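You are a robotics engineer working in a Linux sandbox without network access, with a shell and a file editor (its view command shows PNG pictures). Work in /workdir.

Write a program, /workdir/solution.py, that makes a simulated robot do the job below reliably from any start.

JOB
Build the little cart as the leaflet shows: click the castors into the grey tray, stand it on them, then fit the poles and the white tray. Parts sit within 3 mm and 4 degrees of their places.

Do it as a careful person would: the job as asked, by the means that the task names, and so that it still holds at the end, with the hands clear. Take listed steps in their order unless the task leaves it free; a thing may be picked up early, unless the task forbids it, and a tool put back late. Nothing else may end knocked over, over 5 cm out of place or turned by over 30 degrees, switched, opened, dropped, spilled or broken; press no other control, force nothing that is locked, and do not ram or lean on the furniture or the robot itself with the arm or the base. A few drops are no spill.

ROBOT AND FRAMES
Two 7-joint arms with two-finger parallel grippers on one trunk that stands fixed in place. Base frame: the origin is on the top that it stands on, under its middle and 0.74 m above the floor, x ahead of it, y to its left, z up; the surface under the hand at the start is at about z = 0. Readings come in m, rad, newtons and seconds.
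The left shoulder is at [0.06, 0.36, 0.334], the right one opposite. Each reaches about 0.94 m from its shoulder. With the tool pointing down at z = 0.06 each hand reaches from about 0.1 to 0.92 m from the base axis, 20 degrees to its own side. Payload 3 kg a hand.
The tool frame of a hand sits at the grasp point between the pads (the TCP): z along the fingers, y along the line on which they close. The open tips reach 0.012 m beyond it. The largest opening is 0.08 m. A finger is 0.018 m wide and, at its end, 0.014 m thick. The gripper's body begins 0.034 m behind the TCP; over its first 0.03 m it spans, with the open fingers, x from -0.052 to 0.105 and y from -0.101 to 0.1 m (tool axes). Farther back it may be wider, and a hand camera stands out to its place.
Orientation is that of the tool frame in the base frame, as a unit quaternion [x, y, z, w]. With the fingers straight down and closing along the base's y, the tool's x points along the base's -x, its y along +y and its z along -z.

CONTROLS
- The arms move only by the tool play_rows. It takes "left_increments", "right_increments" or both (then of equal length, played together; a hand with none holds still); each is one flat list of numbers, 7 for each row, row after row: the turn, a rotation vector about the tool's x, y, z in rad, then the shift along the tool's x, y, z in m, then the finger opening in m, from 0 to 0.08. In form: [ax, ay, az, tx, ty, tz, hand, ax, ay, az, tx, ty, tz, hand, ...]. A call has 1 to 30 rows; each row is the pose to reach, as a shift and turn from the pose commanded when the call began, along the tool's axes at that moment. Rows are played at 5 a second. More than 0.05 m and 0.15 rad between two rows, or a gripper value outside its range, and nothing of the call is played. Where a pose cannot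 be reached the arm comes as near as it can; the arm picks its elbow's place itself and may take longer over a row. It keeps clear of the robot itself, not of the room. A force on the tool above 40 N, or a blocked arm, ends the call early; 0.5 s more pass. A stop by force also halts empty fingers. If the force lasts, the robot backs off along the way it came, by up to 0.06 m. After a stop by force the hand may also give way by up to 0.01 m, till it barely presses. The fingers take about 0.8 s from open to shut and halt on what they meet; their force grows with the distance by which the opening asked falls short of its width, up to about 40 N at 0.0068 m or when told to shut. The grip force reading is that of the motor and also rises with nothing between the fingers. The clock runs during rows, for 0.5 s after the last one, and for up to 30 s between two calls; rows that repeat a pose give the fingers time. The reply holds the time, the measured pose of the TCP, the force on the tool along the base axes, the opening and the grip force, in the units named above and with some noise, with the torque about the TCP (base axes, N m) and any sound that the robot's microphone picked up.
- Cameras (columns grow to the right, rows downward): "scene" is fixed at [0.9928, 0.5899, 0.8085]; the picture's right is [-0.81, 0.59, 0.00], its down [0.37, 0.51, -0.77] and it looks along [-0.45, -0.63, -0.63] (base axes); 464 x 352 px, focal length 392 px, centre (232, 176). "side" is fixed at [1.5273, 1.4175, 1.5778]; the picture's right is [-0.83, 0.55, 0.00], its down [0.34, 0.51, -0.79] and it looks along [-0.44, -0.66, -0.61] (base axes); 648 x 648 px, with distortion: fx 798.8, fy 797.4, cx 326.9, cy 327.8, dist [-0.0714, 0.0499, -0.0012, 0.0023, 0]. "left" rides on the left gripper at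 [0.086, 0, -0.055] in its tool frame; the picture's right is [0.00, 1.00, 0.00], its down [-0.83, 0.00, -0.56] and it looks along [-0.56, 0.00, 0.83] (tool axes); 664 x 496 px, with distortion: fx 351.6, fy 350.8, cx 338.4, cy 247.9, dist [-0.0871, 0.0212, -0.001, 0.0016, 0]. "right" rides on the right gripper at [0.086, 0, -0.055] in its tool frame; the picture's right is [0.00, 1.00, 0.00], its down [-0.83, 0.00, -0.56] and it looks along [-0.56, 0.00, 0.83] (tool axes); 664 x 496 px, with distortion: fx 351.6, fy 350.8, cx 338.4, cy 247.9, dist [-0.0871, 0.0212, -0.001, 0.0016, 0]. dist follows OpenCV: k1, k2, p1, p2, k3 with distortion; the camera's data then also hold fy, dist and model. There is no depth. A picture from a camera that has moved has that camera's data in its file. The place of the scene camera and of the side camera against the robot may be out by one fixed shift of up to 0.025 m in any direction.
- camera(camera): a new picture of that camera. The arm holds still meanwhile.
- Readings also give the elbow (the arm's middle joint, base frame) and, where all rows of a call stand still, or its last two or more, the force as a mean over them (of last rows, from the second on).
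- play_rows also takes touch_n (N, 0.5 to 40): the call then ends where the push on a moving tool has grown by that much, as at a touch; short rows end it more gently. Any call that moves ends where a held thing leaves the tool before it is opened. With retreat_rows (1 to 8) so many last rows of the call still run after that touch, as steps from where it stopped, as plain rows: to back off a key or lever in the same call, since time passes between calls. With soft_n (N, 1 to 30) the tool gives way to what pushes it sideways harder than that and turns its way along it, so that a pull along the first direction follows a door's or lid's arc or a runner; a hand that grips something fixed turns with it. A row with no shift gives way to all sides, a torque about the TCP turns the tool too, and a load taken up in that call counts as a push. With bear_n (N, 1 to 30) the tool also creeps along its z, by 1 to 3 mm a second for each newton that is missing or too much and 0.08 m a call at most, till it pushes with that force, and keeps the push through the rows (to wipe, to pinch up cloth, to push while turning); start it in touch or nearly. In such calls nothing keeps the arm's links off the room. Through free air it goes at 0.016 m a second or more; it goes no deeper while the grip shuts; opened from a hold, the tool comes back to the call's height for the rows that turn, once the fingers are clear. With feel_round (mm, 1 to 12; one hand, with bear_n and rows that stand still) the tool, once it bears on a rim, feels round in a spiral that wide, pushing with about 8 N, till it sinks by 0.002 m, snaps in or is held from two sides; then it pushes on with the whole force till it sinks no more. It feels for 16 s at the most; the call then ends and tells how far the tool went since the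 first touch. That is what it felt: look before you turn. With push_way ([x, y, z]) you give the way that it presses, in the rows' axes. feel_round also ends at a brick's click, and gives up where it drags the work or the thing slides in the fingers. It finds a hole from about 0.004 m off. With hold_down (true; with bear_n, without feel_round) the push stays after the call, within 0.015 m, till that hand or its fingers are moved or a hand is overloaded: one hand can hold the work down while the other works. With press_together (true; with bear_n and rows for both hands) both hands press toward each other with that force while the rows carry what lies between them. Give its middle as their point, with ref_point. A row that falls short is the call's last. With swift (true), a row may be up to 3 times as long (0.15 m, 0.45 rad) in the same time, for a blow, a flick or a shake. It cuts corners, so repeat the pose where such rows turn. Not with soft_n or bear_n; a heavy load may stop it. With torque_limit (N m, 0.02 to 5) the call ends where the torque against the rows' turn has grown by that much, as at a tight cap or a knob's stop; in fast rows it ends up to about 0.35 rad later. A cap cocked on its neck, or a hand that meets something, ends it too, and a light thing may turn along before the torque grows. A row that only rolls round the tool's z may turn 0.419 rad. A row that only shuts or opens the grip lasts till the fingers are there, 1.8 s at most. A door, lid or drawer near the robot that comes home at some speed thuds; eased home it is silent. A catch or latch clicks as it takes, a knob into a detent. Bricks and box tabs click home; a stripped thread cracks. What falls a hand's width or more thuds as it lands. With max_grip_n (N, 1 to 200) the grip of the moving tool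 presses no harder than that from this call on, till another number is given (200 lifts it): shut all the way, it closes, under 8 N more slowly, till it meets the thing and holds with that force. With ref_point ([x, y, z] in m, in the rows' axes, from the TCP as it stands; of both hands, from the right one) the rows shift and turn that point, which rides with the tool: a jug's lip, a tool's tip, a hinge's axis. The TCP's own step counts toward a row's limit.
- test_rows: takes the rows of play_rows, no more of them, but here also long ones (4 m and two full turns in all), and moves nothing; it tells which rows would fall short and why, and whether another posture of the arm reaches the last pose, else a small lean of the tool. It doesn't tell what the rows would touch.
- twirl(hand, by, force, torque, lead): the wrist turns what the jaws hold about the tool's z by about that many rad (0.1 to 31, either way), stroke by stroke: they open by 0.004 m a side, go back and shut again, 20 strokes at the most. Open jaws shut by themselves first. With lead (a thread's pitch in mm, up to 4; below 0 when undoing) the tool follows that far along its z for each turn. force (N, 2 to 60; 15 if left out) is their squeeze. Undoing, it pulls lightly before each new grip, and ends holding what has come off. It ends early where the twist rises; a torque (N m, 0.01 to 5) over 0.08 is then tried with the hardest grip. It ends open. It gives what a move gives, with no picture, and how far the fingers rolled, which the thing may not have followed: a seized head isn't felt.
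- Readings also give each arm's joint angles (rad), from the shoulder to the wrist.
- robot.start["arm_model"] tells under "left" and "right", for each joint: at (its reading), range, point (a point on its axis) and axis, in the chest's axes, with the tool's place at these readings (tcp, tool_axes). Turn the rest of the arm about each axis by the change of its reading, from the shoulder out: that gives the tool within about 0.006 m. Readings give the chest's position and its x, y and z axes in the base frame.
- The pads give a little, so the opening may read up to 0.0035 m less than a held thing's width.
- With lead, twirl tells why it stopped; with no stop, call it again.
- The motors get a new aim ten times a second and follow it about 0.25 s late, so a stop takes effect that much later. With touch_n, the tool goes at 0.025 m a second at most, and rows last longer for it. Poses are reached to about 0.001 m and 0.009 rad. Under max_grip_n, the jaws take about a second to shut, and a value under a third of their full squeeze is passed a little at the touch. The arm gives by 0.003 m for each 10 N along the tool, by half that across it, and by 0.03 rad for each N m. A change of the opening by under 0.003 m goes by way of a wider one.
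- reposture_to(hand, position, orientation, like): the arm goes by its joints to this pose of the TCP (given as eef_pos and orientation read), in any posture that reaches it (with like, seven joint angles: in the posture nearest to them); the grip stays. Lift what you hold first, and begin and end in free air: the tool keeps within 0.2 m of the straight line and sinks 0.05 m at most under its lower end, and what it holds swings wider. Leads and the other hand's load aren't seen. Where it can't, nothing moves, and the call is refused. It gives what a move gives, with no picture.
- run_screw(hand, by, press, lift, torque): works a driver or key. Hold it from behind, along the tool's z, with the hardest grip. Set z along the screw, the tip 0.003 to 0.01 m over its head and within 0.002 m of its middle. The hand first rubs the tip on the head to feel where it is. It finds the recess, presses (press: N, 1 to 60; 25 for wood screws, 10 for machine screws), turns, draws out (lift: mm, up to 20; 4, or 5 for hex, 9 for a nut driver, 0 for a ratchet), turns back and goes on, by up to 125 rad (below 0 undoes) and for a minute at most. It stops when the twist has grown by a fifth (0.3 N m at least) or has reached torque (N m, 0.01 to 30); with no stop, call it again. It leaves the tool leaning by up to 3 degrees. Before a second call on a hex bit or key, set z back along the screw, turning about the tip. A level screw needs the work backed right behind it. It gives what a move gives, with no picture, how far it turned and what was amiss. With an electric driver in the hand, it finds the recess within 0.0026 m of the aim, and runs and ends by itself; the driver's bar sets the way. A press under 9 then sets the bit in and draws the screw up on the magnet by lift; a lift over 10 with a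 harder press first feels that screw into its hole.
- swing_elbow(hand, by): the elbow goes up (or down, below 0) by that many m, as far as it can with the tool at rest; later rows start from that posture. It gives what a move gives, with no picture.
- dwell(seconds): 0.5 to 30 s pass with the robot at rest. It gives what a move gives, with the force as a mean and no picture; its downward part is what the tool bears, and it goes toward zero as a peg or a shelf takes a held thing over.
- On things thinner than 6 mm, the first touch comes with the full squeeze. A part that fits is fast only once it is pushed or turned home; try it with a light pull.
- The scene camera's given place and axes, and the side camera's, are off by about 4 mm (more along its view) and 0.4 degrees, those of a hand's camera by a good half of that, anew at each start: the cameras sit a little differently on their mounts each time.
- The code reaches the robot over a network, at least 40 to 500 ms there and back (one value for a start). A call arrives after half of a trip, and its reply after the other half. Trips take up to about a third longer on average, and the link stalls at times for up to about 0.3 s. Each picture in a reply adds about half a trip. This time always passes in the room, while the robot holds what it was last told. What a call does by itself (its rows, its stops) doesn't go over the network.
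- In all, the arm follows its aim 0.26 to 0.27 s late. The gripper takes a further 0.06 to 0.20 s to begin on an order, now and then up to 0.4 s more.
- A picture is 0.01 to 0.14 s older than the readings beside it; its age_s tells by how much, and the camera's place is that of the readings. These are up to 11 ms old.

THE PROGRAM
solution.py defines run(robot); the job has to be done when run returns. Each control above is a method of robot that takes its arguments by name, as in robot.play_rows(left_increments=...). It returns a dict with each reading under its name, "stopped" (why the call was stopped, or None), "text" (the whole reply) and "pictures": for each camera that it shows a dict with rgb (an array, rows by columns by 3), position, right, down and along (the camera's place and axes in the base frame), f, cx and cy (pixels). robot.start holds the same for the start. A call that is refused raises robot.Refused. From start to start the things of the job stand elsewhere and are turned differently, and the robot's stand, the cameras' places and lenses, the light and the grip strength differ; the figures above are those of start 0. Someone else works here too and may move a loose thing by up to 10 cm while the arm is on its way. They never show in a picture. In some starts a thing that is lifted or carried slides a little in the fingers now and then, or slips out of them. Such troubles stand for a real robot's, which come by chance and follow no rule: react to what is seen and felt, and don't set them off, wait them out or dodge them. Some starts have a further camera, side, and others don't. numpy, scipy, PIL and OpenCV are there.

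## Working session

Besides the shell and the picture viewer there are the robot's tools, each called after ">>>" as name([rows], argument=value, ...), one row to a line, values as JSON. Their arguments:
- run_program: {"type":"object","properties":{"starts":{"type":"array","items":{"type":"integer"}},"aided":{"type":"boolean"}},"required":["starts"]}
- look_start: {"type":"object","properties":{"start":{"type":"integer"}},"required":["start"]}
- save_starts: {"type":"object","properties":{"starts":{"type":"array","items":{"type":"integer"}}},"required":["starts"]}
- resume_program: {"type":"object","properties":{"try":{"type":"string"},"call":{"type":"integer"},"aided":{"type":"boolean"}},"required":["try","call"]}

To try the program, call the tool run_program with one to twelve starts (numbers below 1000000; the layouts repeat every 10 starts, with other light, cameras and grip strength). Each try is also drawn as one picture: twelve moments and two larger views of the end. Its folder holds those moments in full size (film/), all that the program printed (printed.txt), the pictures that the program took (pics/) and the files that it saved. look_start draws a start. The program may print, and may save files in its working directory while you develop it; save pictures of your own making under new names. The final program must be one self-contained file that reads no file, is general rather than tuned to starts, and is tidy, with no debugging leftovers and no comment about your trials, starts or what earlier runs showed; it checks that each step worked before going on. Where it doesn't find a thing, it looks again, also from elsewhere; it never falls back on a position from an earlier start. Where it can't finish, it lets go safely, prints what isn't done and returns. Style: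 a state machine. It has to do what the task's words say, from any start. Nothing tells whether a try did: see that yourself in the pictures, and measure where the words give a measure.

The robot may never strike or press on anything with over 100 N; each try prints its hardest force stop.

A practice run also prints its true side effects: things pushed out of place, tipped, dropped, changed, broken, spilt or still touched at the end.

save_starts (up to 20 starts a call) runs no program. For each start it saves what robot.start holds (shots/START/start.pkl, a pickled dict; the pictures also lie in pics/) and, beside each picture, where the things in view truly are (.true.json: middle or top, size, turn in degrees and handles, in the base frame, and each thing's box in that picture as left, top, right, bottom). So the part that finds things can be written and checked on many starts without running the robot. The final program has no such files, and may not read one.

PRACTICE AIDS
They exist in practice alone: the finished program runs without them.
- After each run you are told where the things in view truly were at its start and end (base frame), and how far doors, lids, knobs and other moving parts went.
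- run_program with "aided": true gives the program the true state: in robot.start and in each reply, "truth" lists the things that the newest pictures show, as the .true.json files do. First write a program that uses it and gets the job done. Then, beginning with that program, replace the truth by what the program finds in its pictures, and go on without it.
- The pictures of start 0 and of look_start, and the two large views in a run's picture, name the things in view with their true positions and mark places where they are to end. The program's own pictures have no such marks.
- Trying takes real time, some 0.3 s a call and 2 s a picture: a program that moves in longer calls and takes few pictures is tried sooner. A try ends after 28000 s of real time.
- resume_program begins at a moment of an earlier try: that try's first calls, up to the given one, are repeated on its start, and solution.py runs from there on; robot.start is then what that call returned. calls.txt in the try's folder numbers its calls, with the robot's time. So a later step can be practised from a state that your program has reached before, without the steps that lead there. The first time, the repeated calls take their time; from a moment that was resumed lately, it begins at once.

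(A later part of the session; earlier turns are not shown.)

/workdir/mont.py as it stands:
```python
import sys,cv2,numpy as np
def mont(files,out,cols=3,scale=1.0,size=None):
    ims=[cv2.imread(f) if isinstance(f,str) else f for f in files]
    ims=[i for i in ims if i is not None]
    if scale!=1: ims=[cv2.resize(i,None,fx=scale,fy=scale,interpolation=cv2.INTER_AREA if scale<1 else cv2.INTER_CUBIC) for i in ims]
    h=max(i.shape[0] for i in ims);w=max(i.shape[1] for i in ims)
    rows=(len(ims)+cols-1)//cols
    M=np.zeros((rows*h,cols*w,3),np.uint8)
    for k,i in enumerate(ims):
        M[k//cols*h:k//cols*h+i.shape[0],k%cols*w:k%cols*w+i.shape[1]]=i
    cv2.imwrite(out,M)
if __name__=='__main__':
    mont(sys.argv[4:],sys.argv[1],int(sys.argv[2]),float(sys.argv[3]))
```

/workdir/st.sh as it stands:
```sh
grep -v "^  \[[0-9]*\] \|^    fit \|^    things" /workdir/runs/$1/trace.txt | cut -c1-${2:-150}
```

```bash
cd /workdir; cp -r src /tmp/src_ctx10_begin; ls runs | tail -5; sh st.sh 030_start21 170; cat t38.py; cat t7.py
```

```text
029_start16
029_start8
029_start9
030_start21
030_start27
== survey call 0 pic 0 t 0 real 0 cpu 1
== calibrate_cameras call 9 pic 4 t 17 real 31 cpu 14
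calibrated 0.9436790879767274
calibrated 0.9401308466778008
== fetch_castor call 31 pic 14 t 81 real 93 cpu 22
plan right castor [ 0.6156 -0.4431  0.0505] tilts 0 0 0.0 [ 0.4111 -0.2164  0.0691]
== place call 40 pic 16 t 113 real 118 cpu 24
place: the right arm stopped: stopped in row 11 (right hand): the held thing left the tool; the commanded pose is now the measured one
== recover call 41 pic 16 t 116 real 123 cpu 25
== survey call 41 pic 16 t 116 real 123 cpu 25
== fetch_castor call 51 pic 20 t 139 real 158 cpu 32
plan right castor [ 0.5346 -0.4433  0.0514] tilts 10 10 0.3 [ 0.4111 -0.2164  0.069 ]
== place call 60 pic 22 t 171 real 193 cpu 33
    hold 1 0.84 [-0.7 -0.1  0.1] 0.9
  OFFSET 2.3 4.341010072769385
  miss [-0.5 -0.2 16.4]
  high -0.7 True [-0.9  0.   5.6]
== fetch_castor call 67 pic 23 t 185 real 217 cpu 34
stray [ 0.6972 -0.1933  0.0205] [ 0.7079 -0.1947  0.0198] [0.1063 0.9725 0.207 ] 0.7219979404874468
stray [ 0.5666 -0.284   0.0205] [ 0.5635 -0.2845  0.0221] [ 0.7139 -0.0591 -0.6978] 0.7597294679413573
stray [ 0.3256 -0.521   0.0205] [ 0.3272 -0.5224  0.0199] [-0.9915  0.1097  0.0696] 0.7631146525933477
plan right castor [ 0.5635 -0.2845  0.0221] tilts 16 30 1.0 [ 0.5677 -0.2154  0.0691]
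== place call 102 pic 31 t 265 real 315 cpu 50
    hold 1 0.86 [-0.1 -0.1  0. ] 0.3
  miss [ 0.5  0.8 16.8]
  high 0.4 True [-0.3  0.3  0.4]
== fetch_castor call 109 pic 32 t 278 real 333 cpu 52
plan right castor [ 0.3272 -0.5224  0.0199] tilts 4 5 0.3 [ 0.58   -0.55    0.0225]
== place call 118 pic 34 t 332 real 414 cpu 92
== lay_down call 119 pic 34 t 337 real 421 cpu 93
  laid [ 0.5813 -0.5505  0.0194] [-0.9961  0.0039  0.0879]
== survey call 122 pic 34 t 343 real 428 cpu 93
== fetch_castor call 132 pic 38 t 366 real 455 cpu 98
stray [ 0.6968 -0.1919  0.0205] [ 0.7082 -0.1949  0.0194] [0.0854 0.9725 0.2169] 0.7144474928852839
stray [ 0.5778 -0.5507  0.0205] [ 0.5806 -0.5508  0.0196] [-0.9973  0.0038  0.0734] 0.8261206197431344
plan right castor [ 0.5806 -0.5508  0.0196] tilts 34 60 0.3 [0.5666 0.0274 0.0692]
== place call 162 pic 44 t 425 real 509 cpu 111
    hold 1 0.84 [ 0.6 -0.3 -0.3] 4.6
  miss [-0.1 -0.8 16. ]
  high 0.9 True [-0.7  0.6  8. ]
== fetch_castor call 174 pic 45 t 445 real 533 cpu 112
plan right castor [ 0.7082 -0.1949  0.0194] tilts 33 70 0.3 [ 0.6331 -0.438   0.052 ]
== place call 182 pic 47 t 469 real 557 cpu 119
    hold 1 0.82 [ 1.1 -0.2  0.7] 5.0
  miss [ 0.3  0.4 15.5]
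  high 13.7 False [-1.   0.2  0.1]
  felt [-1.3  2.2 13.6] False t: 496.8
left_eef_pos: [0.4497, 0.4308, 0.3809]
left_orientation: [0.383, 0.924, -0.002, -0.001]
left_wrist_force: [0.5, 0.0, -0.3]
left_mean force: [0.05, -0.05, 0.01]
left_torque: [0.0, -0.02, -0.01]
left_grip_width: 0.08
left_finger_force: 0.1
left_joint angles: [-0.091, -0.503, -0.079, 2.443, -0
== place call 189 pic 48 t 498 real 593 cpu 120
    hold 1 0.8 [-0.   0.1 -0.1] 0.2
  miss [ 0.3 -1.  14.6]
  high 13.6 False [ 0.3 -0.6 -0.1]
  felt [ 2.5 -2.3 13.5] False t: 521.6
left_eef_pos: [0.4498, 0.4307, 0.3809]
left_orientation: [0.383, 0.924, -0.002, -0.001]
left_wrist_force: [0.2, 0.6, -1.0]
left_mean force: [0.07, 0.0, 0.01]
left_torque: [0.04, -0.01, -0.01]
left_grip_width: 0.08
left_finger_force: 0.2
left_joint angles: [-0.089, -0.501, -0.08, 2.443, -0.0
== place call 196 pic 49 t 523 real 621 cpu 121
    hold 1 0.78 [-0.7 -0.1  0.6] 1.1
    hold 4 0.8 [-1.6 -0.1  1.6] 4.4
  miss [-0.   0.6 17. ]
  high 12.0 False [ 0.1 -0.4  0.7]
  felt [-1.8  0.7 12.1] False t: 556.6
left_eef_pos: [0.6337, -0.1378, 0.2411]
left_orientation: [0.674, 0.674, -0.214, 0.214]
left_wrist_force: [0.4, 0.0, -0.1]
left_mean force: [0.01, -0.02, -0.04]
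left_torque: [-0.02, 0.0, -0.01]
left_grip_width: 0.08
left_finger_force: 0.1
left_joint angles: [0.387, 0.616, 0.325, 1.588, 0.51
== place call 206 pic 51 t 558 real 665 cpu 123
    hold 1 0.73 [ 0.8 -0.1 -0.4] 10.2
    hold 4 0.73 [ 0.8 -0.1 -0.4] 10.2
    hold 36 0.79 [ 0.4 -0.1 -0.4] 0.3
  miss [ 0.5  0.  15.5]
  high 12.7 False [-1.  -1.1  0.8]
  felt [-1.   1.5 12.7] False t: 607.6
left_eef_pos: [0.6334, -0.1385, 0.2391]
left_orientation: [0.674, 0.675, -0.212, 0.213]
left_wrist_force: [-0.7, -0.1, -1.2]
left_mean force: [0.0, 0.03, 0.03]
left_torque: [0.02, 0.01, -0.03]
left_grip_width: 0.08
left_finger_force: 0.1
left_joint angles: [0.38, 0.621, 0.335, 1.588, 0.499,
place: the castor does not go home
== recover call 217 pic 53 t 609 real 732 cpu 135
== survey call 217 pic 53 t 609 real 732 cpu 135
== place call 226 pic 57 t 631 real 765 cpu 141
new seat [ 0.633  -0.3589  0.0512]
    hold 1 0.68 [-8.8  0.1  8.2] 9.3
    hold 4 0.65 [-11.4   0.1  10.8] 3.5
    hold 36 0.85 [-11.4   0.1  10.9] 29.3
== place call 232 pic 59 t 660 real 810 cpu 156
new seat [ 0.64   -0.25    0.0225]
== lay_down call 235 pic 59 t 711 real 900 cpu 204
  laid [ 0.641  -0.2501  0.0197] [-0.9966 -0.0018  0.0819]
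== survey call 238 pic 59 t 717 real 907 cpu 204
== fetch_castor call 249 pic 63 t 744 real 935 cpu 208
stray [ 0.6387 -0.2498  0.0205] [ 0.642  -0.2512  0.0198] [-0.9968 -0.0081  0.0801] 0.8288858447008884
plan right castor [ 0.642  -0.2512  0.0198] tilts 45 50 0.3 [ 0.6331 -0.4481  0.052 ]
== place call 261 pic 67 t 786 real 979 cpu 223
    hold 1 0.81 [ 0.6 -0.2 -0.6] 0.4
  miss [ 0.2  0.3 15.8]
  high -0.2 False [-1.4 -0.1  1.3]
== fetch_castor call 269 pic 68 t 804 real 1003 cpu 225
plan right castor [ 0.6327 -0.4473  0.0524] tilts 0 0 0.0 [0.4084 0.0257 0.069 ]
== place call 277 pic 70 t 821 real 1018 cpu 226
    hold 1 0.86 [-0.8 -0.3  0.2] 0.5
  miss [-0.2  0.  16. ]
  high -0.7 True [-0.8 -0.3  0.3]
== fetch_grey_tray call 284 pic 71 t 838 real 1038 cpu 228
plan left grey tray [ 0.4989 -0.096   0.0007] tilts 0 90 0 [ 0.52 -0.04  0.14]
== hand_over call 295 pic 73 t 868 real 1068 cpu 230
  DROPPED grey tray [0.5224 0.0315 0.2046] 0.0035
hand_over: dropped on purpose
== recover call 300 pic 73 t 880 real 1089 cpu 231
== survey call 300 pic 73 t 880 real 1089 cpu 231
== hand_over call 309 pic 77 t 899 real 1130 cpu 235
    hold 1 0.54 [-1.3 -1.5  0.2] 1.1
    hold 4 0.54 [-1.3 -1.5  0.2] 1.1
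    hold 36 0.55 [-2.7 -1.6 -0.4] 1.5
hand_over: it does not show how the grey tray lies in the fingers
== recover call 313 pic 78 t 917 real 1168 cpu 242
== set_down call 313 pic 78 t 917 real 1168 cpu 242
== lay_down call 315 pic 78 t 935 real 1199 cpu 243
  laid [ 0.5192 -0.0292 -0.0002] [ 0.0044 -0.0012 -1.    ]
== survey call 318 pic 78 t 943 real 1212 cpu 243
== fetch_grey_tray call 327 pic 82 t 962 real 1238 cpu 248
plan left grey tray [ 0.5178 -0.0285  0.0007] tilts 0 90 0 [ 0.52 -0.04  0.14]
== hand_over call 337 pic 84 t 992 real 1266 cpu 250
    hold 1 0.58 [ 2.9 -1.1 -0.2] 0.7
    hold 4 0.58 [ 2.9 -1.1 -0.2] 0.7
    hold 36 0.58 [ 2.9 -1.1 -0.2] 0.7
    hold 1 0.61 [-0.3 -0.3  1. ] 0.5
    hold 4 0.61 [-0.3 -0.3  1. ] 0.5
    hold 36 0.78 [12.5  0.  18.4] 17.1
== place call 349 pic 86 t 1031 real 1348 cpu 264
place: the grey tray has slipped out of the fingers
== recover call 350 pic 86 t 1037 real 1356 cpu 265
== survey call 350 pic 86 t 1037 real 1356 cpu 265
level [ 0.4942 -0.0619  0.0894] [-0.0001 -0.      1.    ] 0.24928859502856945
leaning [ 0.4856 -0.0806  0.1137] [0.0453 0.995  0.0895] 0.4116923495505124
survey: the grey tray is not found
== recover call 356 pic 88 t 1054 real 1398 cpu 286
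== survey call 356 pic 88 t 1054 real 1398 cpu 286
level [ 0.8004 -0.4183  0.0001] [ 0.0001 -0.     -1.    ] 0.30141856950096646
leaning [ 0.4843 -0.106   0.0992] [-0.0472 -0.9829  0.1781] 0.6313408716305628
== fetch_grey_tray call 366 pic 92 t 1095 real 1475 cpu 328
plan right grey tray [ 0.4843 -0.106   0.0992] tilts 80 0 0.0 [ 0.48  -0.07   0.089]
== place call 371 pic 92 t 1140 real 1501 cpu 329
== lay_down call 372 pic 92 t 1146 real 1511 cpu 329
  laid [ 0.4794 -0.0699  0.0899] [-0.0061 -0.001   1.    ]
== survey call 375 pic 92 t 1153 real 1520 cpu 329
== fetch_pole call 389 pic 96 t 1181 real 1551 cpu 335
plan right pole [ 0.4645 -0.3634  0.099 ] tilts 0 0 0.0 [ 0.4005 -0.1922  0.1552]
== place call 397 pic 98 t 1210 real 1578 cpu 343
    hold 1 0.86 [-2.2 -0.   0.1] 0.3
  miss [-0.   1.2 28.5]
  high -2.3 False [-0.1  0.  -0.1]
== fetch_pole call 404 pic 99 t 1223 real 1596 cpu 343
plan right pole [ 0.465  -0.4436  0.0989] tilts 0 0 0.0 [0.4014 0.0536 0.1555]
== place call 412 pic 101 t 1244 real 1619 cpu 349
    hold 1 0.93 [-1.8 -0.1 -0.3] 0.6
  miss [ 0.3 -0.2 29. ]
  high -1.9 False [-1.1  0.6  0. ]
== fetch_pole call 419 pic 102 t 1259 real 1640 cpu 350
plan right pole [ 0.3947 -0.3634  0.0991] tilts 0 0 0.0 [ 0.5571 -0.1926  0.1555]
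== place call 427 pic 104 t 1278 real 1662 cpu 354
    hold 1 0.94 [-2.6 -0.5  0.8] 0.6
  miss [ 0.6  0.2 27.5]
  high -2.4 False [-0.7 -0.5  3.2]
== fetch_pole call 434 pic 105 t 1291 real 1681 cpu 355
plan right pole [ 0.395  -0.4439  0.0991] tilts 0 0 0.0 [0.5561 0.0528 0.1555]
== place call 442 pic 107 t 1308 real 1700 cpu 358
    hold 1 0.96 [-1.9 -0.1 -0.6] 0.6
  miss [-0.1 -1.3 27.2]
  high -2.2 False [-0.1 -0.5  2.8]
== fetch_white_tray call 449 pic 108 t 1323 real 1723 cpu 358
plan left white tray [0.4962 0.3029 0.0403] tilts 0 0 0.0 [ 0.4789 -0.0705  0.2665]
== place call 458 pic 110 t 1347 real 1746 cpu 359
    hold 1 0.79 [-0.6  0.  -0.6] 0.6
    hold 4 0.79 [-0.6  0.  -0.6] 0.6
  miss [ 0.8  0.  23.5]
  high 0.3 False [ 0.2  1.4 -1.8]
== inspect call 468 pic 112 t 1370 real 1781 cpu 362
  gaps [-0.162  -0.2006 -0.2    -0.1614] [-0.0002 -0.0001  0.1768]
== finish call 475 pic 114 t 1383 real 1794 cpu 363
The cart is built.
from t7 import *
job,pics=pictures('030_start27',143); j2=state('030_start27/state155.pkl'); g=job.scene.grey
T=seat_frame(job.seat); T=shifted(T,HOVER*Z)
tr=open('runs/030_start27/trace.txt').read(); i=tr.index('== hand_over'); print(tr[i:i+2600])
ims=[]
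for k in (38,39):
    p=pics[k]; scr=[s.moved(T@inverse(g.frame)) for s in job.scene.whole(g)[len(g.solids):]]
    f,s=fit(g.model,T,[p],FREE,0.004,scr); print(desc(f),s); ims.append(draw(p,[(g.model,f)],1,screens=scr))
cv2.imwrite('v/a.png',np.hstack(ims))
from off import *
import sys, devrun
sys.modules['cart']=cart
def state(path):
    name,job=pickle.load(open('runs/'+path,'rb')); devrun.relink(cart,job); sc=job.scene; job.__dict__.setdefault("failed_picks",[]); job.__dict__.setdefault("cart_placed",False); job.__dict__.setdefault("parts_fitted",0); sc.__dict__.setdefault("disturbed",False)
    for t in sc.things+[sc.grey,sc.white,sc.board]:
        if not hasattr(t.model,'name'):
          for n in devrun.MODELS:
            m=getattr(cart,n,None)
            if m and m.edges.shape==t.model.edges.shape and np.allclose(m.edges,t.model.edges): t.model=m
    return job
def show(job,arm,part):
    t=time.time(); pl=job.planner(arm,part); t1=time.time(); plan=pl.choose(part.frame)
    print(arm.side,part.kind,part.centre,part.frame[:3,2],'time',round(t1-t,1),round(time.time()-t1,1),[len(x) for x in pl.tiers],len(pl.grasps))
    if plan:
        a,b=part.frame@plan.grasp.frame,seat_frame(plan.seat)@plan.grasp.frame
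        print('   tilts',round(tilt(a)),round(tilt(b)),'yaws',round(yaw_of(a)),round(yaw_of(b)),plan.grasp[1:4],'seat',getattr(plan.seat.carrier,'kind',None),seat_frame(plan.seat)[:3,3],seat_frame(plan.seat)[:3,2])
    return plan
def pictures(run,call):
    """the job at a state, and all the pictures of the run with its lenses"""
    job=state(f'{run}/state{call}.pkl')
    pics,_=load(run,{'left':job.left.lens,'right':job.right.lens})
    return job,pics
def at(run,k,cal=None):
    """job at the last state before picture k, and that picture"""
    import re
    tr=open(f'runs/{run}/trace.txt').read()
    call=[int(a) for a,b in re.findall(r'== \w+ call (\d+) pic (\d+)',tr) if int(b)<=k][-1]
    job=state(f'{run}/state{call}.pkl'); L=cal or {'left':job.left.lens,'right':job.right.lens}
    pics,_=load(run,L); p=pics[k]; arm=getattr(job,p.hand); p.load=[s.moved(p.tool) for s in arm.load]
    return job,p
```

```bash
cd /workdir; sh st.sh 030_start27 170 | head -120; cat t27.py; cat off.py; cat sim.py
```

```text
== survey call 0 pic 0 t 0 real 0 cpu 1
== calibrate_cameras call 9 pic 4 t 17 real 33 cpu 16
calibrated 0.9487410027650763
calibrated 0.9398109927559043
== fetch_castor call 31 pic 14 t 85 real 96 cpu 24
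plan right castor [ 0.6143 -0.4933  0.0511] tilts 0 0 0.0 [ 0.3784 -0.2449  0.0691]
== place call 41 pic 16 t 123 real 126 cpu 26
    hold 1 0.9 [-0.2 -0.2 -0.1] 0.6
  miss [ 0.5  0.6 16.9]
  high 0.2 True [0.  0.4 0.3]
== fetch_castor call 52 pic 17 t 142 real 157 cpu 27
plan right castor [ 0.5342 -0.4934  0.0512] tilts 10 10 0.3 [ 0.5345 -0.2507  0.0695]
== place call 60 pic 19 t 160 real 182 cpu 28
    hold 1 0.91 [-0.7  0.1 -0.7] 0.3
  miss [-0.5 -0.2 17.2]
  high 0.3 True [1.  0.8 1.2]
== fetch_castor call 67 pic 20 t 174 real 206 cpu 29
stray [ 0.5748 -0.3326  0.0205] [ 0.5793 -0.3335  0.021 ] [-0.9722  0.1267  0.1967] 0.7274299799285118
stray [ 0.4475 -0.5525  0.0237] [ 0.4495 -0.5491  0.0311] [-0.0659 -0.4676 -0.8815] 0.8536557662666148
plan right castor [ 0.5793 -0.3335  0.021 ] tilts 31 70 1.0 [ 0.5431 -0.0043  0.07  ]
== place call 84 pic 26 t 237 real 285 cpu 44
    hold 1 0.89 [-2.2 -0.1  0.7] 2.8
  miss [ 0.6 -0.4 16.8]
  high -1.1 True [-0.8  0.   7. ]
== fetch_castor call 96 pic 27 t 258 real 315 cpu 45
plan right castor [ 0.4495 -0.5491  0.0311] tilts 22 50 0.3 [ 0.6291 -0.4847  0.0511]
== place call 105 pic 29 t 288 real 350 cpu 52
    hold 1 0.76 [-0.3  0.2 -0.4] 0.8
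    hold 4 0.76 [-0.3  0.2 -0.4] 0.8
  miss [-0.6 -0.2 15.6]
  high 0.9 False [-0.7  0.3  1. ]
== fetch_castor call 112 pic 30 t 304 real 375 cpu 54
plan right castor [ 0.6302 -0.4838  0.0529] tilts 20 20 0.3 [0.3871 0.0007 0.0699]
== place call 120 pic 32 t 321 real 396 cpu 56
    hold 1 0.87 [ 0.9 -0.1  2.3] 14.2
== place call 122 pic 33 t 327 real 407 cpu 57
    hold 1 0.64 [ 0.3 -0.1 -0. ] 0.1
    hold 4 0.64 [ 0.3 -0.1 -0. ] 0.1
    hold 36 0.64 [ 0.3 -0.1 -0. ] 0.1
  OFFSET 2.3 0.8614203711284146
  miss [ 0.1 -0.2 16.7]
  high 1.0 True [ 0.6 -0.5  0. ]
== fetch_grey_tray call 133 pic 36 t 363 real 462 cpu 71
plan left grey tray [ 0.4702 -0.1245  0.0009] tilts 0 90 0 [ 0.52 -0.04  0.14]
== hand_over call 143 pic 38 t 393 real 485 cpu 73
    hold 1 0.64 [-0.3 -1.7  0.1] 0.3
    hold 4 0.64 [-0.3 -1.7  0.1] 0.3
    hold 36 0.64 [-0.3 -1.7  0.1] 0.3
    hold 1 0.69 [ 0.4 -0.1  1.4] 0.3
    hold 4 0.69 [ 0.4 -0.1  1.4] 0.3
    hold 36 0.9 [13.2  0.3 18.9] 17.4
== place call 155 pic 40 t 432 real 552 cpu 83
place: the grey tray has slipped out of the fingers
== recover call 156 pic 40 t 438 real 559 cpu 83
== survey call 156 pic 40 t 438 real 559 cpu 84
level [ 0.7787 -0.5405  0.089 ] [0. 0. 1.] 0.28608429320942563
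leaning [ 0.5102 -0.0987  0.0991] [ 0.0105 -0.9851  0.1719] 0.6806171095466093
== fetch_grey_tray call 166 pic 44 t 463 real 609 cpu 114
plan right grey tray [ 0.5102 -0.0987  0.0991] tilts 80 0 0.0 [ 0.48  -0.07   0.089]
== place call 175 pic 46 t 513 real 640 cpu 116
  DROPPED grey tray [ 0.4559 -0.0826  0.2282] 0.0
place: dropped on purpose
== recover call 179 pic 46 t 521 real 649 cpu 116
== survey call 179 pic 46 t 521 real 649 cpu 116
level [0.4683 0.0309 0.0883] [ 0.0004 -0.0001  1.    ] 0.5287884261510145
leaning [0.469  0.0306 0.0975] [ 0.1014 -0.0789  0.9917] 0.8524055493716298
== fetch_grey_tray call 193 pic 50 t 548 real 701 cpu 147
plan right grey tray [0.469  0.0306 0.0975] tilts 7 0 0.0 [ 0.48  -0.07   0.089]
== place call 201 pic 52 t 598 real 732 cpu 148
== lay_down call 202 pic 52 t 600 real 737 cpu 149
  laid [ 0.4804 -0.0693  0.0906] [0.0036 0.0003 1.    ]
== survey call 205 pic 52 t 608 real 745 cpu 149
== fetch_pole call 215 pic 56 t 632 real 771 cpu 153
plan right pole [ 0.4644 -0.4133  0.0999] tilts 0 0 0.0 [ 0.4009 -0.1918  0.1553]
== place call 223 pic 58 t 659 real 796 cpu 159
    hold 1 0.9 [-3.3  0.1  0.6] 0.6
  miss [ 0.2  0.1 28.8]
  high -0.8 False [-0.5 -1.1  3.5]
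== fetch_pole call 230 pic 59 t 673 real 812 cpu 159
plan right pole [ 0.4645 -0.4932  0.0998] tilts 0 0 0.0 [0.4024 0.0538 0.1559]
== place call 238 pic 61 t 693 real 831 cpu 163
    hold 1 0.93 [-1.8 -0.1  0. ] 0.2
  miss [ 0.2  0.3 28.5]
  high -1.5 False [0.3 0.4 0.5]
== fetch_pole call 245 pic 62 t 710 real 849 cpu 164
plan right pole [ 0.3946 -0.4135  0.1001] tilts 0 0 0.0 [ 0.5565 -0.1927  0.1559]
== place call 253 pic 64 t 729 real 867 cpu 167
  DROPPED pole [ 0.5249 -0.2371  0.2725] 0.0001
place: dropped on purpose
== recover call 256 pic 64 t 736 real 872 cpu 167
== survey call 256 pic 64 t 736 real 872 cpu 167
== seek_pole call 266 pic 68 t 758 real 892 cpu 170
pole guess [ 0.6235 -0.2991  0.0083] [-0.8334 -0.5526 -0.0033] 3.6632381863289023
pole fit [ 0.6215 -0.3005  0.0085] [-0.8331 -0.552   0.0342] 0.7827921971743534
== fetch_pole call 280 pic 74 t 803 real 936 cpu 178
plan right pole [ 0.3945 -0.4933  0.1   ] tilts 0 0 0.0 [ 0.5564 -0.192   0.1554]
== place call 291 pic 76 t 828 real 960 cpu 182
    hold 1 0.96 [-1.2  0.   0.3] 1.1
  miss [-0.6  0.1 29.6]
  high -1.1 False [-1.1 -1.2  4.1]
== fetch_pole call 300 pic 77 t 855 real 992 cpu 183
fetch_pole: there is no way to take a pole
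== recover call 302 pic 77 t 864 real 999 cpu 183
== survey call 302 pic 77 t 864 real 999 cpu 183
== seek_pole call 311 pic 81 t 882 real 1018 cpu 186
pole guess [ 0.6179 -0.303   0.0082] [0.8332 0.5529 0.0085] 3.701159364767794
pole fit [ 0.6199 -0.3016  0.0078] [0.8343 0.5513 0.0018] 0.8021204336562932
== fetch_pole call 325 pic 87 t 928 real 1064 cpu 196
fetch_pole: there is no way to take a pole
== recover call 327 pic 87 t 951 real 1094 cpu 213
== survey call 327 pic 87 t 951 real 1094 cpu 213
== seek_pole call 336 pic 91 t 977 real 1120 cpu 217
pole guess [ 0.6171 -0.3034  0.0082] [-0.8335 -0.5525 -0.0019] 3.697990835513466
pole fit [ 0.6196 -0.3015  0.0077] [-0.8333 -0.5528  0.0013] 0.8154553862403822
== fetch_pole call 349 pic 97 t 1020 real 1166 cpu 226
fetch_pole: there is no way to take a pole
== recover call 350 pic 97 t 1038 real 1195 cpu 243
== survey call 350 pic 97 t 1038 real 1195 cpu 243
== seek_pole call 357 pic 100 t 1061 real 1218 cpu 246
pole guess [ 0.6231 -0.2996  0.0077] [0.833  0.5532 0.0047] 3.711727385636522
from t7 import *
def why(job,arm,part):
    pl=job.planner(arm,part); start=part.frame
    print(arm.side,part.centre,'x',start[:3,0],'y',start[:3,1],'z',start[:3,2],'seats',[len(t) for t in pl.tiers])
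    ok=[(g.cost+pl.strain(g,start),g) for g in pl.grasps]; ok=sorted([o for o in ok if np.isfinite(o[0])],key=lambda o:o[0])
    print(' pick grasps',len(ok))
    seen=set()
    for c,g in ok:
        way=g.frame[:3,:3].round(2).tobytes()
        if way in seen: continue
        seen.add(way); T=start@g.frame; t=time.time(); a=pl.approach(start,g)
        i=pl.grasps.index(g) if False else [k for k,h in enumerate(pl.grasps) if h is g][0]
        n=[int(np.isfinite(pl.table(t_)[0][:,i]+pl.table(t_)[1]).sum()) for t_ in (0,1)]
        print('  ',round(c,2),'tilt',round(tilt(T)),'yaw',round(yaw_of(T)),g[1:],'approach',a and np.round(a[1],2),'seats',n,round(time.time()-t,1))
if __name__=='__main__':
  for r in sys.argv[1:]:
    job=state(r); job.scene.unknown=[]
    for part in job.scene.on(None,'castor'): why(job,job.right,part)
import pickle,time,os
os.system('sh /workdir/build.sh')
from cart import *
import cart, dev
from mont import mont
def load(path,lenses=None):
    if os.path.exists(f'/workdir/runs/{path}/log.pks'):
        log=[]; f=open(f'/workdir/runs/{path}/log.pks','rb')
        try:
            while True: log.append(pickle.load(f))
        except (EOFError,pickle.UnpicklingError): pass
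    else: log=pickle.load(open(f'/workdir/runs/{path}/log.pkl','rb'))
    lenses=lenses or {'left':Lens(),'right':Lens()}
    out=[]
    for l in log:
        h=l['cam']
        if h not in lenses: continue
        T=dev.pose_of(l['rd'],h); T[:3,3]=np.array(l['pic']['position'])-T[:3,:3]@CAMERA_AT
        p=Picture(l['pic'],lenses[h],T,[q.moved(T) for q in finger_solids(l['rd'][h+'_grip_width'])]); p.tag=l['tag']; p.call=l.get('call'); p.hand=h; p.truth=l['truth']; p.rd=l['rd']; p.data=l['pic']; out.append(p)
    return out,lenses
def truths(pics,name):
    out=[]
    for p in pics:
        for t in p.truth or []:
            if name in t['name'] and t['centre'] not in [a['centre'] for a in out]: out.append(t)
    return out
def draw(p,items,scale=2,crop=None,gain=1.0,screens=()):
    """items: (model, frame)"""
    im=np.clip(255*(p.rgb[...,::-1]*gain/255)**0.8,0,255).astype(np.uint8)
    im=cv2.resize(im,None,fx=scale,fy=scale,interpolation=cv2.INTER_CUBIC); allp=[]
    for m,T in items:
        tc=inverse(p.frame)@T; s=Sighting(p,m,tc,0.0,screens); px=s.project(tc); ok=s.agreeing()>0.5
        for q,o in zip(px,ok):
            cv2.circle(im,tuple(int(round(v)) for v in (q+0.5)*scale-0.5),1,(0,255,0) if o else (0,0,255),-1)
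        allp.append(px)
    if crop is not None:
        if np.isscalar(crop):
            a=np.vstack(allp); c=(a.min(0)+a.max(0))/2 if len(a) else p.size/2; crop=(c[0],c[1],crop)
        im=cv2.getRectSubPix(im,(int(2*crop[2]*scale),int(2*crop[2]*scale)),(float(int(crop[0]*scale)),float(int(crop[1]*scale))))
    return im
def desc(T): return f"{np.round(T[:3,3]*1000,2)} yaw {heading(T[:3,0]):.2f} z {np.round(T[:3,2],3)}"

def bgr(p,g=0.75): return np.clip(255*(p.rgb[...,::-1]/255)**g,0,255).astype(np.uint8)
np.set_printoptions(precision=4,suppress=True,linewidth=200)
"""kinematic stand-in for the robot, for planning tests"""
from t7 import *
import re
class Fake:
    class Refused(Exception): pass
    def __init__(s,job):
        s.job=job; s.log=[]; rig=job.rig; rig.robot=s
        for a in (rig.left,rig.right):
            T=a.tool; a.bias=np.zeros(3); s.set(a,T,a.joints,a.width); a.aim=T
    def set(s,a,T,q,w):
        rd=dict(s.job.rig.reading); h=a.side
        rd.update({h+'_eef_pos':T[:3,3].tolist(),h+'_orientation':Rotation.from_matrix(T[:3,:3]).as_quat().tolist(),h+'_joint angles':list(q),h+'_grip_width':w,'stopped':None,'text':''}); s.job.rig.reading=rd; return rd
    def play_rows(s,**k):
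        h='left' if 'left_increments' in k else 'right'; a=getattr(s.job,h); rows=np.reshape(k[h+'_increments'],(-1,7))
        P=[a.aim@twist(np.r_[r[3:6],r[:3]]) for r in rows]
        for p,q in zip([a.aim]+P,P):
            d,an=gap_between(p,q); assert d<0.05 and an<8.6,(d,an)
        Q=a.chain.follow(P,a.joints)
        if Q is None: print('   FELL SHORT'); Q=[a.joints]*len(P)
        s.log+=[(h,'row',p,q) for p,q in zip(P,Q)]
        return s.set(a,P[-1],Q[-1],rows[-1,6] if rows[-1,6]>0 else (s.job.grasp.width if s.job.grasp else 0.01))
    def reposture_to(s,hand,position,orientation,like):
        a=getattr(s.job,hand); T=pose(position,Rotation.from_quat(orientation).as_matrix()); s.log.append((hand,'swing',T,np.array(like)))
        return s.set(a,T,like,a.width)
RUNS={0:'027_start0',1:'029_start11',2:'026_start2',3:'029_start13',4:'027_start4',5:'029_start15',6:'029_start16',7:'028_start7',8:'029_start8',9:'029_start9'}
def layout(k,first='fetch_castor'):
    tr=open(f'runs/{RUNS[k]}/trace.txt').read()
    job=state(f"{RUNS[k]}/state{re.search('== '+first+r' call (\d+)',tr).group(1)}.pkl"); job.fake=Fake(job); job.scene.unknown=[]
    for s in job.scene.on(None,'stray'):
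        for m in re.finditer(r'^stray \[(.*?)\] \[(.*?)\] \[(.*?)\] (.*)',tr,re.M):
            a,c,z=(np.array(m.group(i).split(),float) for i in (1,2,3))
            if np.linalg.norm(a-s.centre)<0.02:
                s.kind,s.model='castor',CASTOR; s.put(pose(c,axes(z,-Z if z[2]>-0.3 else Z)),None); break
    return job
def summary(job,n0,part):
    L=[l for l in job.fake.log[n0:] if l[0]==part.holder.side]; loc=part.local
    pts=apply(inverse(part.frame),skin_of(job.scene.whole(part),0.02))
    low=[apply(l[2]@loc,pts)[:,2].min() for l in L]; c=np.array([(l[2]@loc)[:3,3] for l in L])
    return f"rows {len(L)} swings {sum(l[1]=='swing' for l in L)} bottom mean {np.mean(low):.3f} max {max(low):.3f} maxx {c[:,0].max():.2f} q {np.round(L[-1][3],1)}"
```

```bash
cd /workdir; grep -A9 "== hand_over" runs/02[6-9]*/trace.txt runs/030*/trace.txt | grep -v "^--" | grep "hand_over\|hold" | cut -c1-150; grep -h "hold " runs/02[6-9]*/trace.txt runs/030*/trace.txt | awk '{print $2}' | sort | uniq -c; grep "hold " runs/02[6-9]*/trace.txt runs/030*/trace.txt | grep -v "hold 1 0.[89]" | cut -c1-120
```

```text
runs/026_start2/trace.txt:== hand_over call 111 pic 29 t 277 real 323 cpu 30
runs/026_start2/trace.txt-    hold 1 0.73 [-0.6  0.4  3. ] 0.6
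runs/026_start2/trace.txt-    hold 4 0.73 [-0.6  0.4  3. ] 0.6
runs/026_start2/trace.txt-    hold 36 0.73 [-0.5  0.4  3.1] 0.6
runs/026_start2/trace.txt-    hold 1 0.76 [-0.6 -0.  -1.8] 0.7
runs/026_start2/trace.txt-    hold 4 0.76 [-0.6 -0.  -1.8] 0.7
runs/026_start2/trace.txt-    hold 1 0.88 [-1.2 -1.1  2.4] 1.0
runs/027_start0/trace.txt:== hand_over call 178 pic 44 t 443 real 534 cpu 61
runs/027_start0/trace.txt-    hold 1 0.68 [2.9 0.8 0.6] 0.4
runs/027_start0/trace.txt-    hold 4 0.68 [2.9 0.8 0.6] 0.4
runs/027_start0/trace.txt-    hold 36 0.68 [2.8 0.8 0.6] 0.5
runs/027_start0/trace.txt-    hold 1 0.75 [ 0.6 -1.  -1.3] 0.8
runs/027_start0/trace.txt-    hold 4 0.75 [ 0.6 -1.  -1.3] 0.8
runs/027_start0/trace.txt-    hold 1 0.87 [-1.   0.5 -0.9] 0.7
runs/027_start3/trace.txt:== hand_over call 216 pic 42 t 449 real 568 cpu 95
runs/027_start3/trace.txt-    hold 1 0.64 [ 1.2 -0.4  2.1] 0.5
runs/027_start3/trace.txt-    hold 4 0.64 [ 1.2 -0.4  2.1] 0.5
runs/027_start3/trace.txt-    hold 36 0.64 [ 1.2 -0.4  2.1] 0.5
runs/027_start3/trace.txt-    hold 1 0.78 [-0.4  0.3 -0.7] 0.4
runs/027_start3/trace.txt-    hold 4 0.78 [-0.4  0.3 -0.7] 0.4
runs/027_start3/trace.txt-    hold 1 0.86 [-0.9  0.2  1.8] 1.1
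runs/027_start4/trace.txt:== hand_over call 162 pic 41 t 365 real 438 cpu 42
runs/027_start4/trace.txt-    hold 1 0.65 [1.2 0.7 0.4] 0.3
runs/027_start4/trace.txt-    hold 4 0.65 [1.2 0.7 0.4] 0.3
runs/027_start4/trace.txt-    hold 36 0.64 [1.2 0.8 0.4] 0.3
runs/027_start4/trace.txt-    hold 1 0.68 [ 0.8 -0.9 -1.4] 0.9
runs/027_start4/trace.txt-    hold 4 0.68 [ 0.8 -0.9 -1.4] 0.9
runs/027_start4/trace.txt-    hold 36 0.68 [ 0.8 -0.9 -1.4] 0.9
runs/027_start4/trace.txt-    hold 1 0.87 [-0.2  0.4 -1.1] 0.7
runs/028_start7/trace.txt:== hand_over call 182 pic 43 t 447 real 607 cpu 89
runs/028_start7/trace.txt-    hold 1 0.77 [ 3.   0.3 -0.1] 0.4
runs/028_start7/trace.txt-    hold 4 0.77 [ 3.   0.3 -0.1] 0.4
runs/028_start7/trace.txt-    hold 1 0.78 [-0.1 -0.7 -1.1] 0.8
runs/028_start7/trace.txt-    hold 4 0.78 [-0.1 -0.7 -1.1] 0.8
runs/028_start7/trace.txt-    hold 1 0.88 [-0.1 -0.1  0.8] 0.8
runs/029_start13/trace.txt:== hand_over call 313 pic 68 t 789 real 1407 cpu 604
runs/029_start13/trace.txt-hand_over: the right arm stopped: stopped in row 9 (right hand): the held thing left the tool; the commanded pose is now th
runs/029_start13/trace.txt:== hand_over call 345 pic 75 t 860 real 1498 cpu 618
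runs/029_start13/trace.txt-    hold 1 0.68 [-0.1  0.5  1.3] 0.5
runs/029_start13/trace.txt-    hold 4 0.68 [-0.1  0.5  1.3] 0.5
runs/029_start13/trace.txt-    hold 36 0.68 [-0.1  0.5  1.3] 0.5
runs/029_start13/trace.txt-    hold 1 0.74 [-0.2  0.9 -2. ] 1.0
runs/029_start13/trace.txt-    hold 4 0.74 [-0.2  0.9 -2. ] 1.0
runs/029_start13/trace.txt-    hold 1 0.89 [ 0.2 -1.4  1. ] 1.6
runs/029_start15/trace.txt:== hand_over call 179 pic 43 t 493 real 646 cpu 95
runs/029_start15/trace.txt-    hold 1 0.76 [ 0.2 -0.5  0.9] 0.5
runs/029_start15/trace.txt-    hold 4 0.76 [ 0.2 -0.5  0.9] 0.5
runs/029_start15/trace.txt-    hold 1 0.82 [-0.6  0.7 -0.2] 0.3
runs/029_start15/trace.txt-    hold 1 0.9 [-1.  -0.2 -0.2] 0.6
runs/029_start16/trace.txt:== hand_over call 194 pic 37 t 399 real 583 cpu 94
runs/029_start16/trace.txt-    hold 1 0.78 [0.4 0.4 1.6] 1.0
runs/029_start16/trace.txt-    hold 4 0.78 [0.4 0.4 1.6] 1.0
runs/029_start16/trace.txt-    hold 1 0.82 [ 0.7 -0.8 -1. ] 0.6
runs/029_start16/trace.txt-    hold 1 0.84 [-0.1 -0.8 -1. ] 0.4
runs/029_start8/trace.txt:== hand_over call 188 pic 44 t 457 real 623 cpu 93
runs/029_start8/trace.txt-hand_over: the right arm stopped: stopped (right hand): the held thing left the tool; the commanded pose is now the measured
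runs/029_start9/trace.txt:== hand_over call 386 pic 72 t 906 real 1176 cpu 206
runs/029_start9/trace.txt-    hold 1 0.68 [0.7 0.1 0.5] 0.4
runs/029_start9/trace.txt-    hold 4 0.68 [0.7 0.1 0.5] 0.4
runs/029_start9/trace.txt-    hold 36 0.68 [0.7 0.1 0.5] 0.4
runs/029_start9/trace.txt-    hold 1 0.74 [-0.1  0.6 -1.2] 0.8
runs/029_start9/trace.txt-    hold 4 0.74 [-0.1  0.6 -1.2] 0.8
runs/029_start9/trace.txt-    hold 36 0.74 [-0.1  0.6 -1.2] 0.8
runs/029_start9/trace.txt-    hold 1 0.38 [ 0.2 -0.1  1. ] 1.5
runs/030_start21/trace.txt:== hand_over call 295 pic 73 t 868 real 1068 cpu 230
runs/030_start21/trace.txt-hand_over: dropped on purpose
runs/030_start21/trace.txt:== hand_over call 309 pic 77 t 899 real 1130 cpu 235
runs/030_start21/trace.txt-    hold 1 0.54 [-1.3 -1.5  0.2] 1.1
runs/030_start21/trace.txt-    hold 4 0.54 [-1.3 -1.5  0.2] 1.1
runs/030_start21/trace.txt-    hold 36 0.55 [-2.7 -1.6 -0.4] 1.5
runs/030_start21/trace.txt-hand_over: it does not show how the grey tray lies in the fingers
runs/030_start21/trace.txt:== hand_over call 337 pic 84 t 992 real 1266 cpu 250
runs/030_start21/trace.txt-    hold 1 0.58 [ 2.9 -1.1 -0.2] 0.7
runs/030_start21/trace.txt-    hold 4 0.58 [ 2.9 -1.1 -0.2] 0.7
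runs/030_start21/trace.txt-    hold 36 0.58 [ 2.9 -1.1 -0.2] 0.7
runs/030_start21/trace.txt-    hold 1 0.61 [-0.3 -0.3  1. ] 0.5
runs/030_start21/trace.txt-    hold 4 0.61 [-0.3 -0.3  1. ] 0.5
runs/030_start21/trace.txt-    hold 36 0.78 [12.5  0.  18.4] 17.1
runs/030_start27/trace.txt:== hand_over call 143 pic 38 t 393 real 485 cpu 73
runs/030_start27/trace.txt-    hold 1 0.64 [-0.3 -1.7  0.1] 0.3
runs/030_start27/trace.txt-    hold 4 0.64 [-0.3 -1.7  0.1] 0.3
runs/030_start27/trace.txt-    hold 36 0.64 [-0.3 -1.7  0.1] 0.3
runs/030_start27/trace.txt-    hold 1 0.69 [ 0.4 -0.1  1.4] 0.3
runs/030_start27/trace.txt-    hold 4 0.69 [ 0.4 -0.1  1.4] 0.3
runs/030_start27/trace.txt-    hold 36 0.9 [13.2  0.3 18.9] 17.4
    179 1
     27 36
     51 4
runs/026_start2/trace.txt:    hold 1 0.73 [-0.6  0.4  3. ] 0.6
runs/026_start2/trace.txt:    hold 4 0.73 [-0.6  0.4  3. ] 0.6
runs/026_start2/trace.txt:    hold 36 0.73 [-0.5  0.4  3.1] 0.6
runs/026_start2/trace.txt:    hold 1 0.76 [-0.6 -0.  -1.8] 0.7
runs/026_start2/trace.txt:    hold 4 0.76 [-0.6 -0.  -1.8] 0.7
runs/026_start2/trace.txt:    hold 1 0.78 [-0.7  0.7  1.1] 0.9
runs/026_start2/trace.txt:    hold 4 0.79 [-0.7  0.7  1.1] 0.9
runs/026_start3/trace.txt:    hold 1 0.78 [ 0.4 -0.2  0. ] 0.3
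runs/026_start3/trace.txt:    hold 4 0.78 [ 0.4 -0.2  0. ] 0.3
runs/027_start0/trace.txt:    hold 1 0.68 [2.9 0.8 0.6] 0.4
runs/027_start0/trace.txt:    hold 4 0.68 [2.9 0.8 0.6] 0.4
runs/027_start0/trace.txt:    hold 36 0.68 [2.8 0.8 0.6] 0.5
runs/027_start0/trace.txt:    hold 1 0.75 [ 0.6 -1.  -1.3] 0.8
runs/027_start0/trace.txt:    hold 4 0.75 [ 0.6 -1.  -1.3] 0.8
runs/027_start3/trace.txt:    hold 1 0.77 [-0.6 -0.4  1.1] 9.2
runs/027_start3/trace.txt:    hold 4 0.77 [-0.6 -0.4  1.1] 9.2
runs/027_start3/trace.txt:    hold 1 0.63 [-0.3 -1.3  0.1] 4.4
runs/027_start3/trace.txt:    hold 4 0.63 [-0.3 -1.3  0.1] 4.4
runs/027_start3/trace.txt:    hold 36 0.63 [-0.3 -1.3  0.2] 4.4
runs/027_start3/trace.txt:    hold 1 0.64 [ 1.2 -0.4  2.1] 0.5
runs/027_start3/trace.txt:    hold 4 0.64 [ 1.2 -0.4  2.1] 0.5
runs/027_start3/trace.txt:    hold 36 0.64 [ 1.2 -0.4  2.1] 0.5
runs/027_start3/trace.txt:    hold 1 0.78 [-0.4  0.3 -0.7] 0.4
runs/027_start3/trace.txt:    hold 4 0.78 [-0.4  0.3 -0.7] 0.4
runs/027_start3/trace.txt:    hold 1 0.79 [-1.2 -0.2 -0.2] 0.3
runs/027_start3/trace.txt:    hold 4 0.79 [-1.2 -0.2 -0.2] 0.3
runs/027_start4/trace.txt:    hold 1 0.65 [1.2 0.7 0.4] 0.3
runs/027_start4/trace.txt:    hold 4 0.65 [1.2 0.7 0.4] 0.3
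runs/027_start4/trace.txt:    hold 36 0.64 [1.2 0.8 0.4] 0.3
runs/027_start4/trace.txt:    hold 1 0.68 [ 0.8 -0.9 -1.4] 0.9
runs/027_start4/trace.txt:    hold 4 0.68 [ 0.8 -0.9 -1.4] 0.9
runs/027_start4/trace.txt:    hold 36 0.68 [ 0.8 -0.9 -1.4] 0.9
runs/027_start4/trace.txt:    hold 1 0.79 [-0.5 -0.4 -0.7] 0.5
runs/027_start4/trace.txt:    hold 4 0.79 [-0.5 -0.4 -0.7] 0.5
runs/027_start5/trace.txt:    hold 1 0.69 [ 1.7 -0.   1.9] 10.3
runs/027_start5/trace.txt:    hold 4 0.69 [ 1.7 -0.   1.9] 10.3
runs/027_start5/trace.txt:    hold 36 0.69 [ 1.7 -0.   1.9] 10.3
runs/027_start5/trace.txt:    hold 1 0.57 [-0.3 -1.8 -0.3] 7.6
runs/027_start5/trace.txt:    hold 4 0.57 [-0.3 -1.8 -0.3] 7.6
runs/027_start5/trace.txt:    hold 36 0.65 [-0.5 -2.7 -0.1] 11.7
runs/027_start5/trace.txt:    hold 1 0.55 [0.  0.3 0. ] 1.1
runs/027_start5/trace.txt:    hold 4 0.55 [0.  0.3 0. ] 1.1
runs/027_start5/trace.txt:    hold 36 0.58 [ 4.5  0.8 -0.7] 5.5
runs/027_start5/trace.txt:    hold 1 0.69 [ 0.4 -0.3 -0.4] 3.2
runs/027_start5/trace.txt:    hold 4 0.69 [ 0.4 -0.3 -0.4] 3.2
runs/027_start5/trace.txt:    hold 36 0.7 [ 0.4 -0.5 -0.4] 2.7
runs/028_start5/trace.txt:    hold 1 0.79 [ 0.2 -0.1  0.3] 1.5
runs/028_start5/trace.txt:    hold 4 0.79 [ 0.2 -0.1  0.3] 1.5
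runs/028_start7/trace.txt:    hold 1 0.77 [ 3.   0.3 -0.1] 0.4
runs/028_start7/trace.txt:    hold 4 0.77 [ 3.   0.3 -0.1] 0.4
runs/028_start7/trace.txt:    hold 1 0.78 [-0.1 -0.7 -1.1] 0.8
runs/028_start7/trace.txt:    hold 4 0.78 [-0.1 -0.7 -1.1] 0.8
runs/029_start11/trace.txt:    hold 1 0.51 [ 2.5  3.  -0.3] 5.6
runs/029_start11/trace.txt:    hold 4 0.59 [-6.9 -0.5 11. ] 6.5
runs/029_start11/trace.txt:    hold 36 0.6 [-20.2  -0.1  17. ] 1.1
runs/029_start11/trace.txt:    hold 1 0.58 [-1.1 -0.4  1.3] 1.8
runs/029_start11/trace.txt:    hold 4 0.66 [ 2.7 -0.2  3.4] 5.0
runs/029_start11/trace.txt:    hold 36 0.66 [ 2.7 -0.2  3.4] 5.0
runs/029_start11/trace.txt:    hold 1 0.41 [-9.6 -0.1  2.5] 1.5
runs/029_start11/trace.txt:    hold 4 0.77 [-16.4  -0.4  12.5] 6.9
runs/029_start11/trace.txt:    hold 1 0.71 [-0.9 -0.2  1.1] 0.4
runs/029_start11/trace.txt:    hold 4 0.71 [-0.9 -0.2  1.1] 0.4
runs/029_start11/trace.txt:    hold 36 0.71 [-0.9 -0.2  1.1] 0.4
runs/029_start13/trace.txt:    hold 1 0.68 [-0.1  0.5  1.3] 0.5
runs/029_start13/trace.txt:    hold 4 0.68 [-0.1  0.5  1.3] 0.5
runs/029_start13/trace.txt:    hold 36 0.68 [-0.1  0.5  1.3] 0.5
runs/029_start13/trace.txt:    hold 1 0.74 [-0.2  0.9 -2. ] 1.0
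runs/029_start13/trace.txt:    hold 4 0.74 [-0.2  0.9 -2. ] 1.0
runs/029_start13/trace.txt:    hold 4 0.8 [-0.2 -0.5 -1.6] 0.6
runs/029_start13/trace.txt:    hold 1 0.75 [-0.6 -0.6  0.3] 0.7
runs/029_start13/trace.txt:    hold 4 0.75 [-0.6 -0.6  0.3] 0.7
runs/029_start15/trace.txt:    hold 1 0.76 [ 0.2 -0.5  0.9] 0.5
runs/029_start15/trace.txt:    hold 4 0.76 [ 0.2 -0.5  0.9] 0.5
runs/029_start15/trace.txt:    hold 4 0.8 [-0.4  0.2 -0.6] 0.6
runs/029_start16/trace.txt:    hold 1 0.78 [0.4 0.4 1.6] 1.0
runs/029_start16/trace.txt:    hold 4 0.78 [0.4 0.4 1.6] 1.0
runs/029_start9/trace.txt:    hold 1 0.77 [0.2 0.1 0.4] 0.8
runs/029_start9/trace.txt:    hold 4 0.77 [0.2 0.1 0.4] 0.8
runs/029_start9/trace.txt:    hold 1 0.76 [ 0.3  0.4 -0.7] 0.4
runs/029_start9/trace.txt:    hold 4 0.76 [ 0.3  0.4 -0.7] 0.4
runs/029_start9/trace.txt:    hold 1 0.75 [-0.2 -0.2  0.5] 0.4
runs/029_start9/trace.txt:    hold 4 0.75 [-0.2 -0.2  0.5] 0.4
runs/029_start9/trace.txt:    hold 1 0.68 [-0.1 -0.3 -0.3] 1.3
runs/029_start9/trace.txt:    hold 4 0.68 [-0.1 -0.3 -0.3] 1.3
runs/029_start9/trace.txt:    hold 36 0.68 [-0.1 -0.3 -0.3] 1.4
runs/029_start9/trace.txt:    hold 1 0.67 [-0.1 -0.2 -0.4] 0.2
runs/029_start9/trace.txt:    hold 4 0.67 [-0.1 -0.2 -0.4] 0.2
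runs/029_start9/trace.txt:    hold 36 0.67 [-0.1 -0.2 -0.4] 0.2
runs/029_start9/trace.txt:    hold 1 0.68 [0.7 0.1 0.5] 0.4
runs/029_start9/trace.txt:    hold 4 0.68 [0.7 0.1 0.5] 0.4
runs/029_start9/trace.txt:    hold 36 0.68 [0.7 0.1 0.5] 0.4
runs/029_start9/trace.txt:    hold 1 0.74 [-0.1  0.6 -1.2] 0.8
runs/029_start9/trace.txt:    hold 4 0.74 [-0.1  0.6 -1.2] 0.8
runs/029_start9/trace.txt:    hold 36 0.74 [-0.1  0.6 -1.2] 0.8
runs/029_start9/trace.txt:    hold 1 0.38 [ 0.2 -0.1  1. ] 1.5
runs/029_start9/trace.txt:    hold 4 0.56 [ 4.1 -0.7 22.4] 2.6
runs/029_start9/trace.txt:    hold 36 0.56 [ 4.1 -0.7 22.4] 2.6
runs/030_start21/trace.txt:    hold 1 0.78 [-0.7 -0.1  0.6] 1.1
runs/030_start21/trace.txt:    hold 4 0.8 [-1.6 -0.1  1.6] 4.4
runs/030_start21/trace.txt:    hold 1 0.73 [ 0.8 -0.1 -0.4] 10.2
runs/030_start21/trace.txt:    hold 4 0.73 [ 0.8 -0.1 -0.4] 10.2
runs/030_start21/trace.txt:    hold 36 0.79 [ 0.4 -0.1 -0.4] 0.3
runs/030_start21/trace.txt:    hold 1 0.68 [-8.8  0.1  8.2] 9.3
runs/030_start21/trace.txt:    hold 4 0.65 [-11.4   0.1  10.8] 3.5
runs/030_start21/trace.txt:    hold 36 0.85 [-11.4   0.1  10.9] 29.3
runs/030_start21/trace.txt:    hold 1 0.54 [-1.3 -1.5  0.2] 1.1
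runs/030_start21/trace.txt:    hold 4 0.54 [-1.3 -1.5  0.2] 1.1
runs/030_start21/trace.txt:    hold 36 0.55 [-2.7 -1.6 -0.4] 1.5
runs/030_start21/trace.txt:    hold 1 0.58 [ 2.9 -1.1 -0.2] 0.7
runs/030_start21/trace.txt:    hold 4 0.58 [ 2.9 -1.1 -0.2] 0.7
runs/030_start21/trace.txt:    hold 36 0.58 [ 2.9 -1.1 -0.2] 0.7
runs/030_start21/trace.txt:    hold 1 0.61 [-0.3 -0.3  1. ] 0.5
runs/030_start21/trace.txt:    hold 4 0.61 [-0.3 -0.3  1. ] 0.5
runs/030_start21/trace.txt:    hold 36 0.78 [12.5  0.  18.4] 17.1
runs/030_start21/trace.txt:    hold 1 0.79 [-0.6  0.  -0.6] 0.6
runs/030_start21/trace.txt:    hold 4 0.79 [-0.6  0.  -0.6] 0.6
runs/030_start27/trace.txt:    hold 1 0.76 [-0.3  0.2 -0.4] 0.8
runs/030_start27/trace.txt:    hold 4 0.76 [-0.3  0.2 -0.4] 0.8
runs/030_start27/trace.txt:    hold 1 0.64 [ 0.3 -0.1 -0. ] 0.1
runs/030_start27/trace.txt:    hold 4 0.64 [ 0.3 -0.1 -0. ] 0.1
runs/030_start27/trace.txt:    hold 36 0.64 [ 0.3 -0.1 -0. ] 0.1
runs/030_start27/trace.txt:    hold 1 0.64 [-0.3 -1.7  0.1] 0.3
runs/030_start27/trace.txt:    hold 4 0.64 [-0.3 -1.7  0.1] 0.3
runs/030_start27/trace.txt:    hold 36 0.64 [-0.3 -1.7  0.1] 0.3
runs/030_start27/trace.txt:    hold 1 0.69 [ 0.4 -0.1  1.4] 0.3
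runs/030_start27/trace.txt:    hold 4 0.69 [ 0.4 -0.1  1.4] 0.3
runs/030_start27/trace.txt:    hold 36 0.9 [13.2  0.3 18.9] 17.4
```

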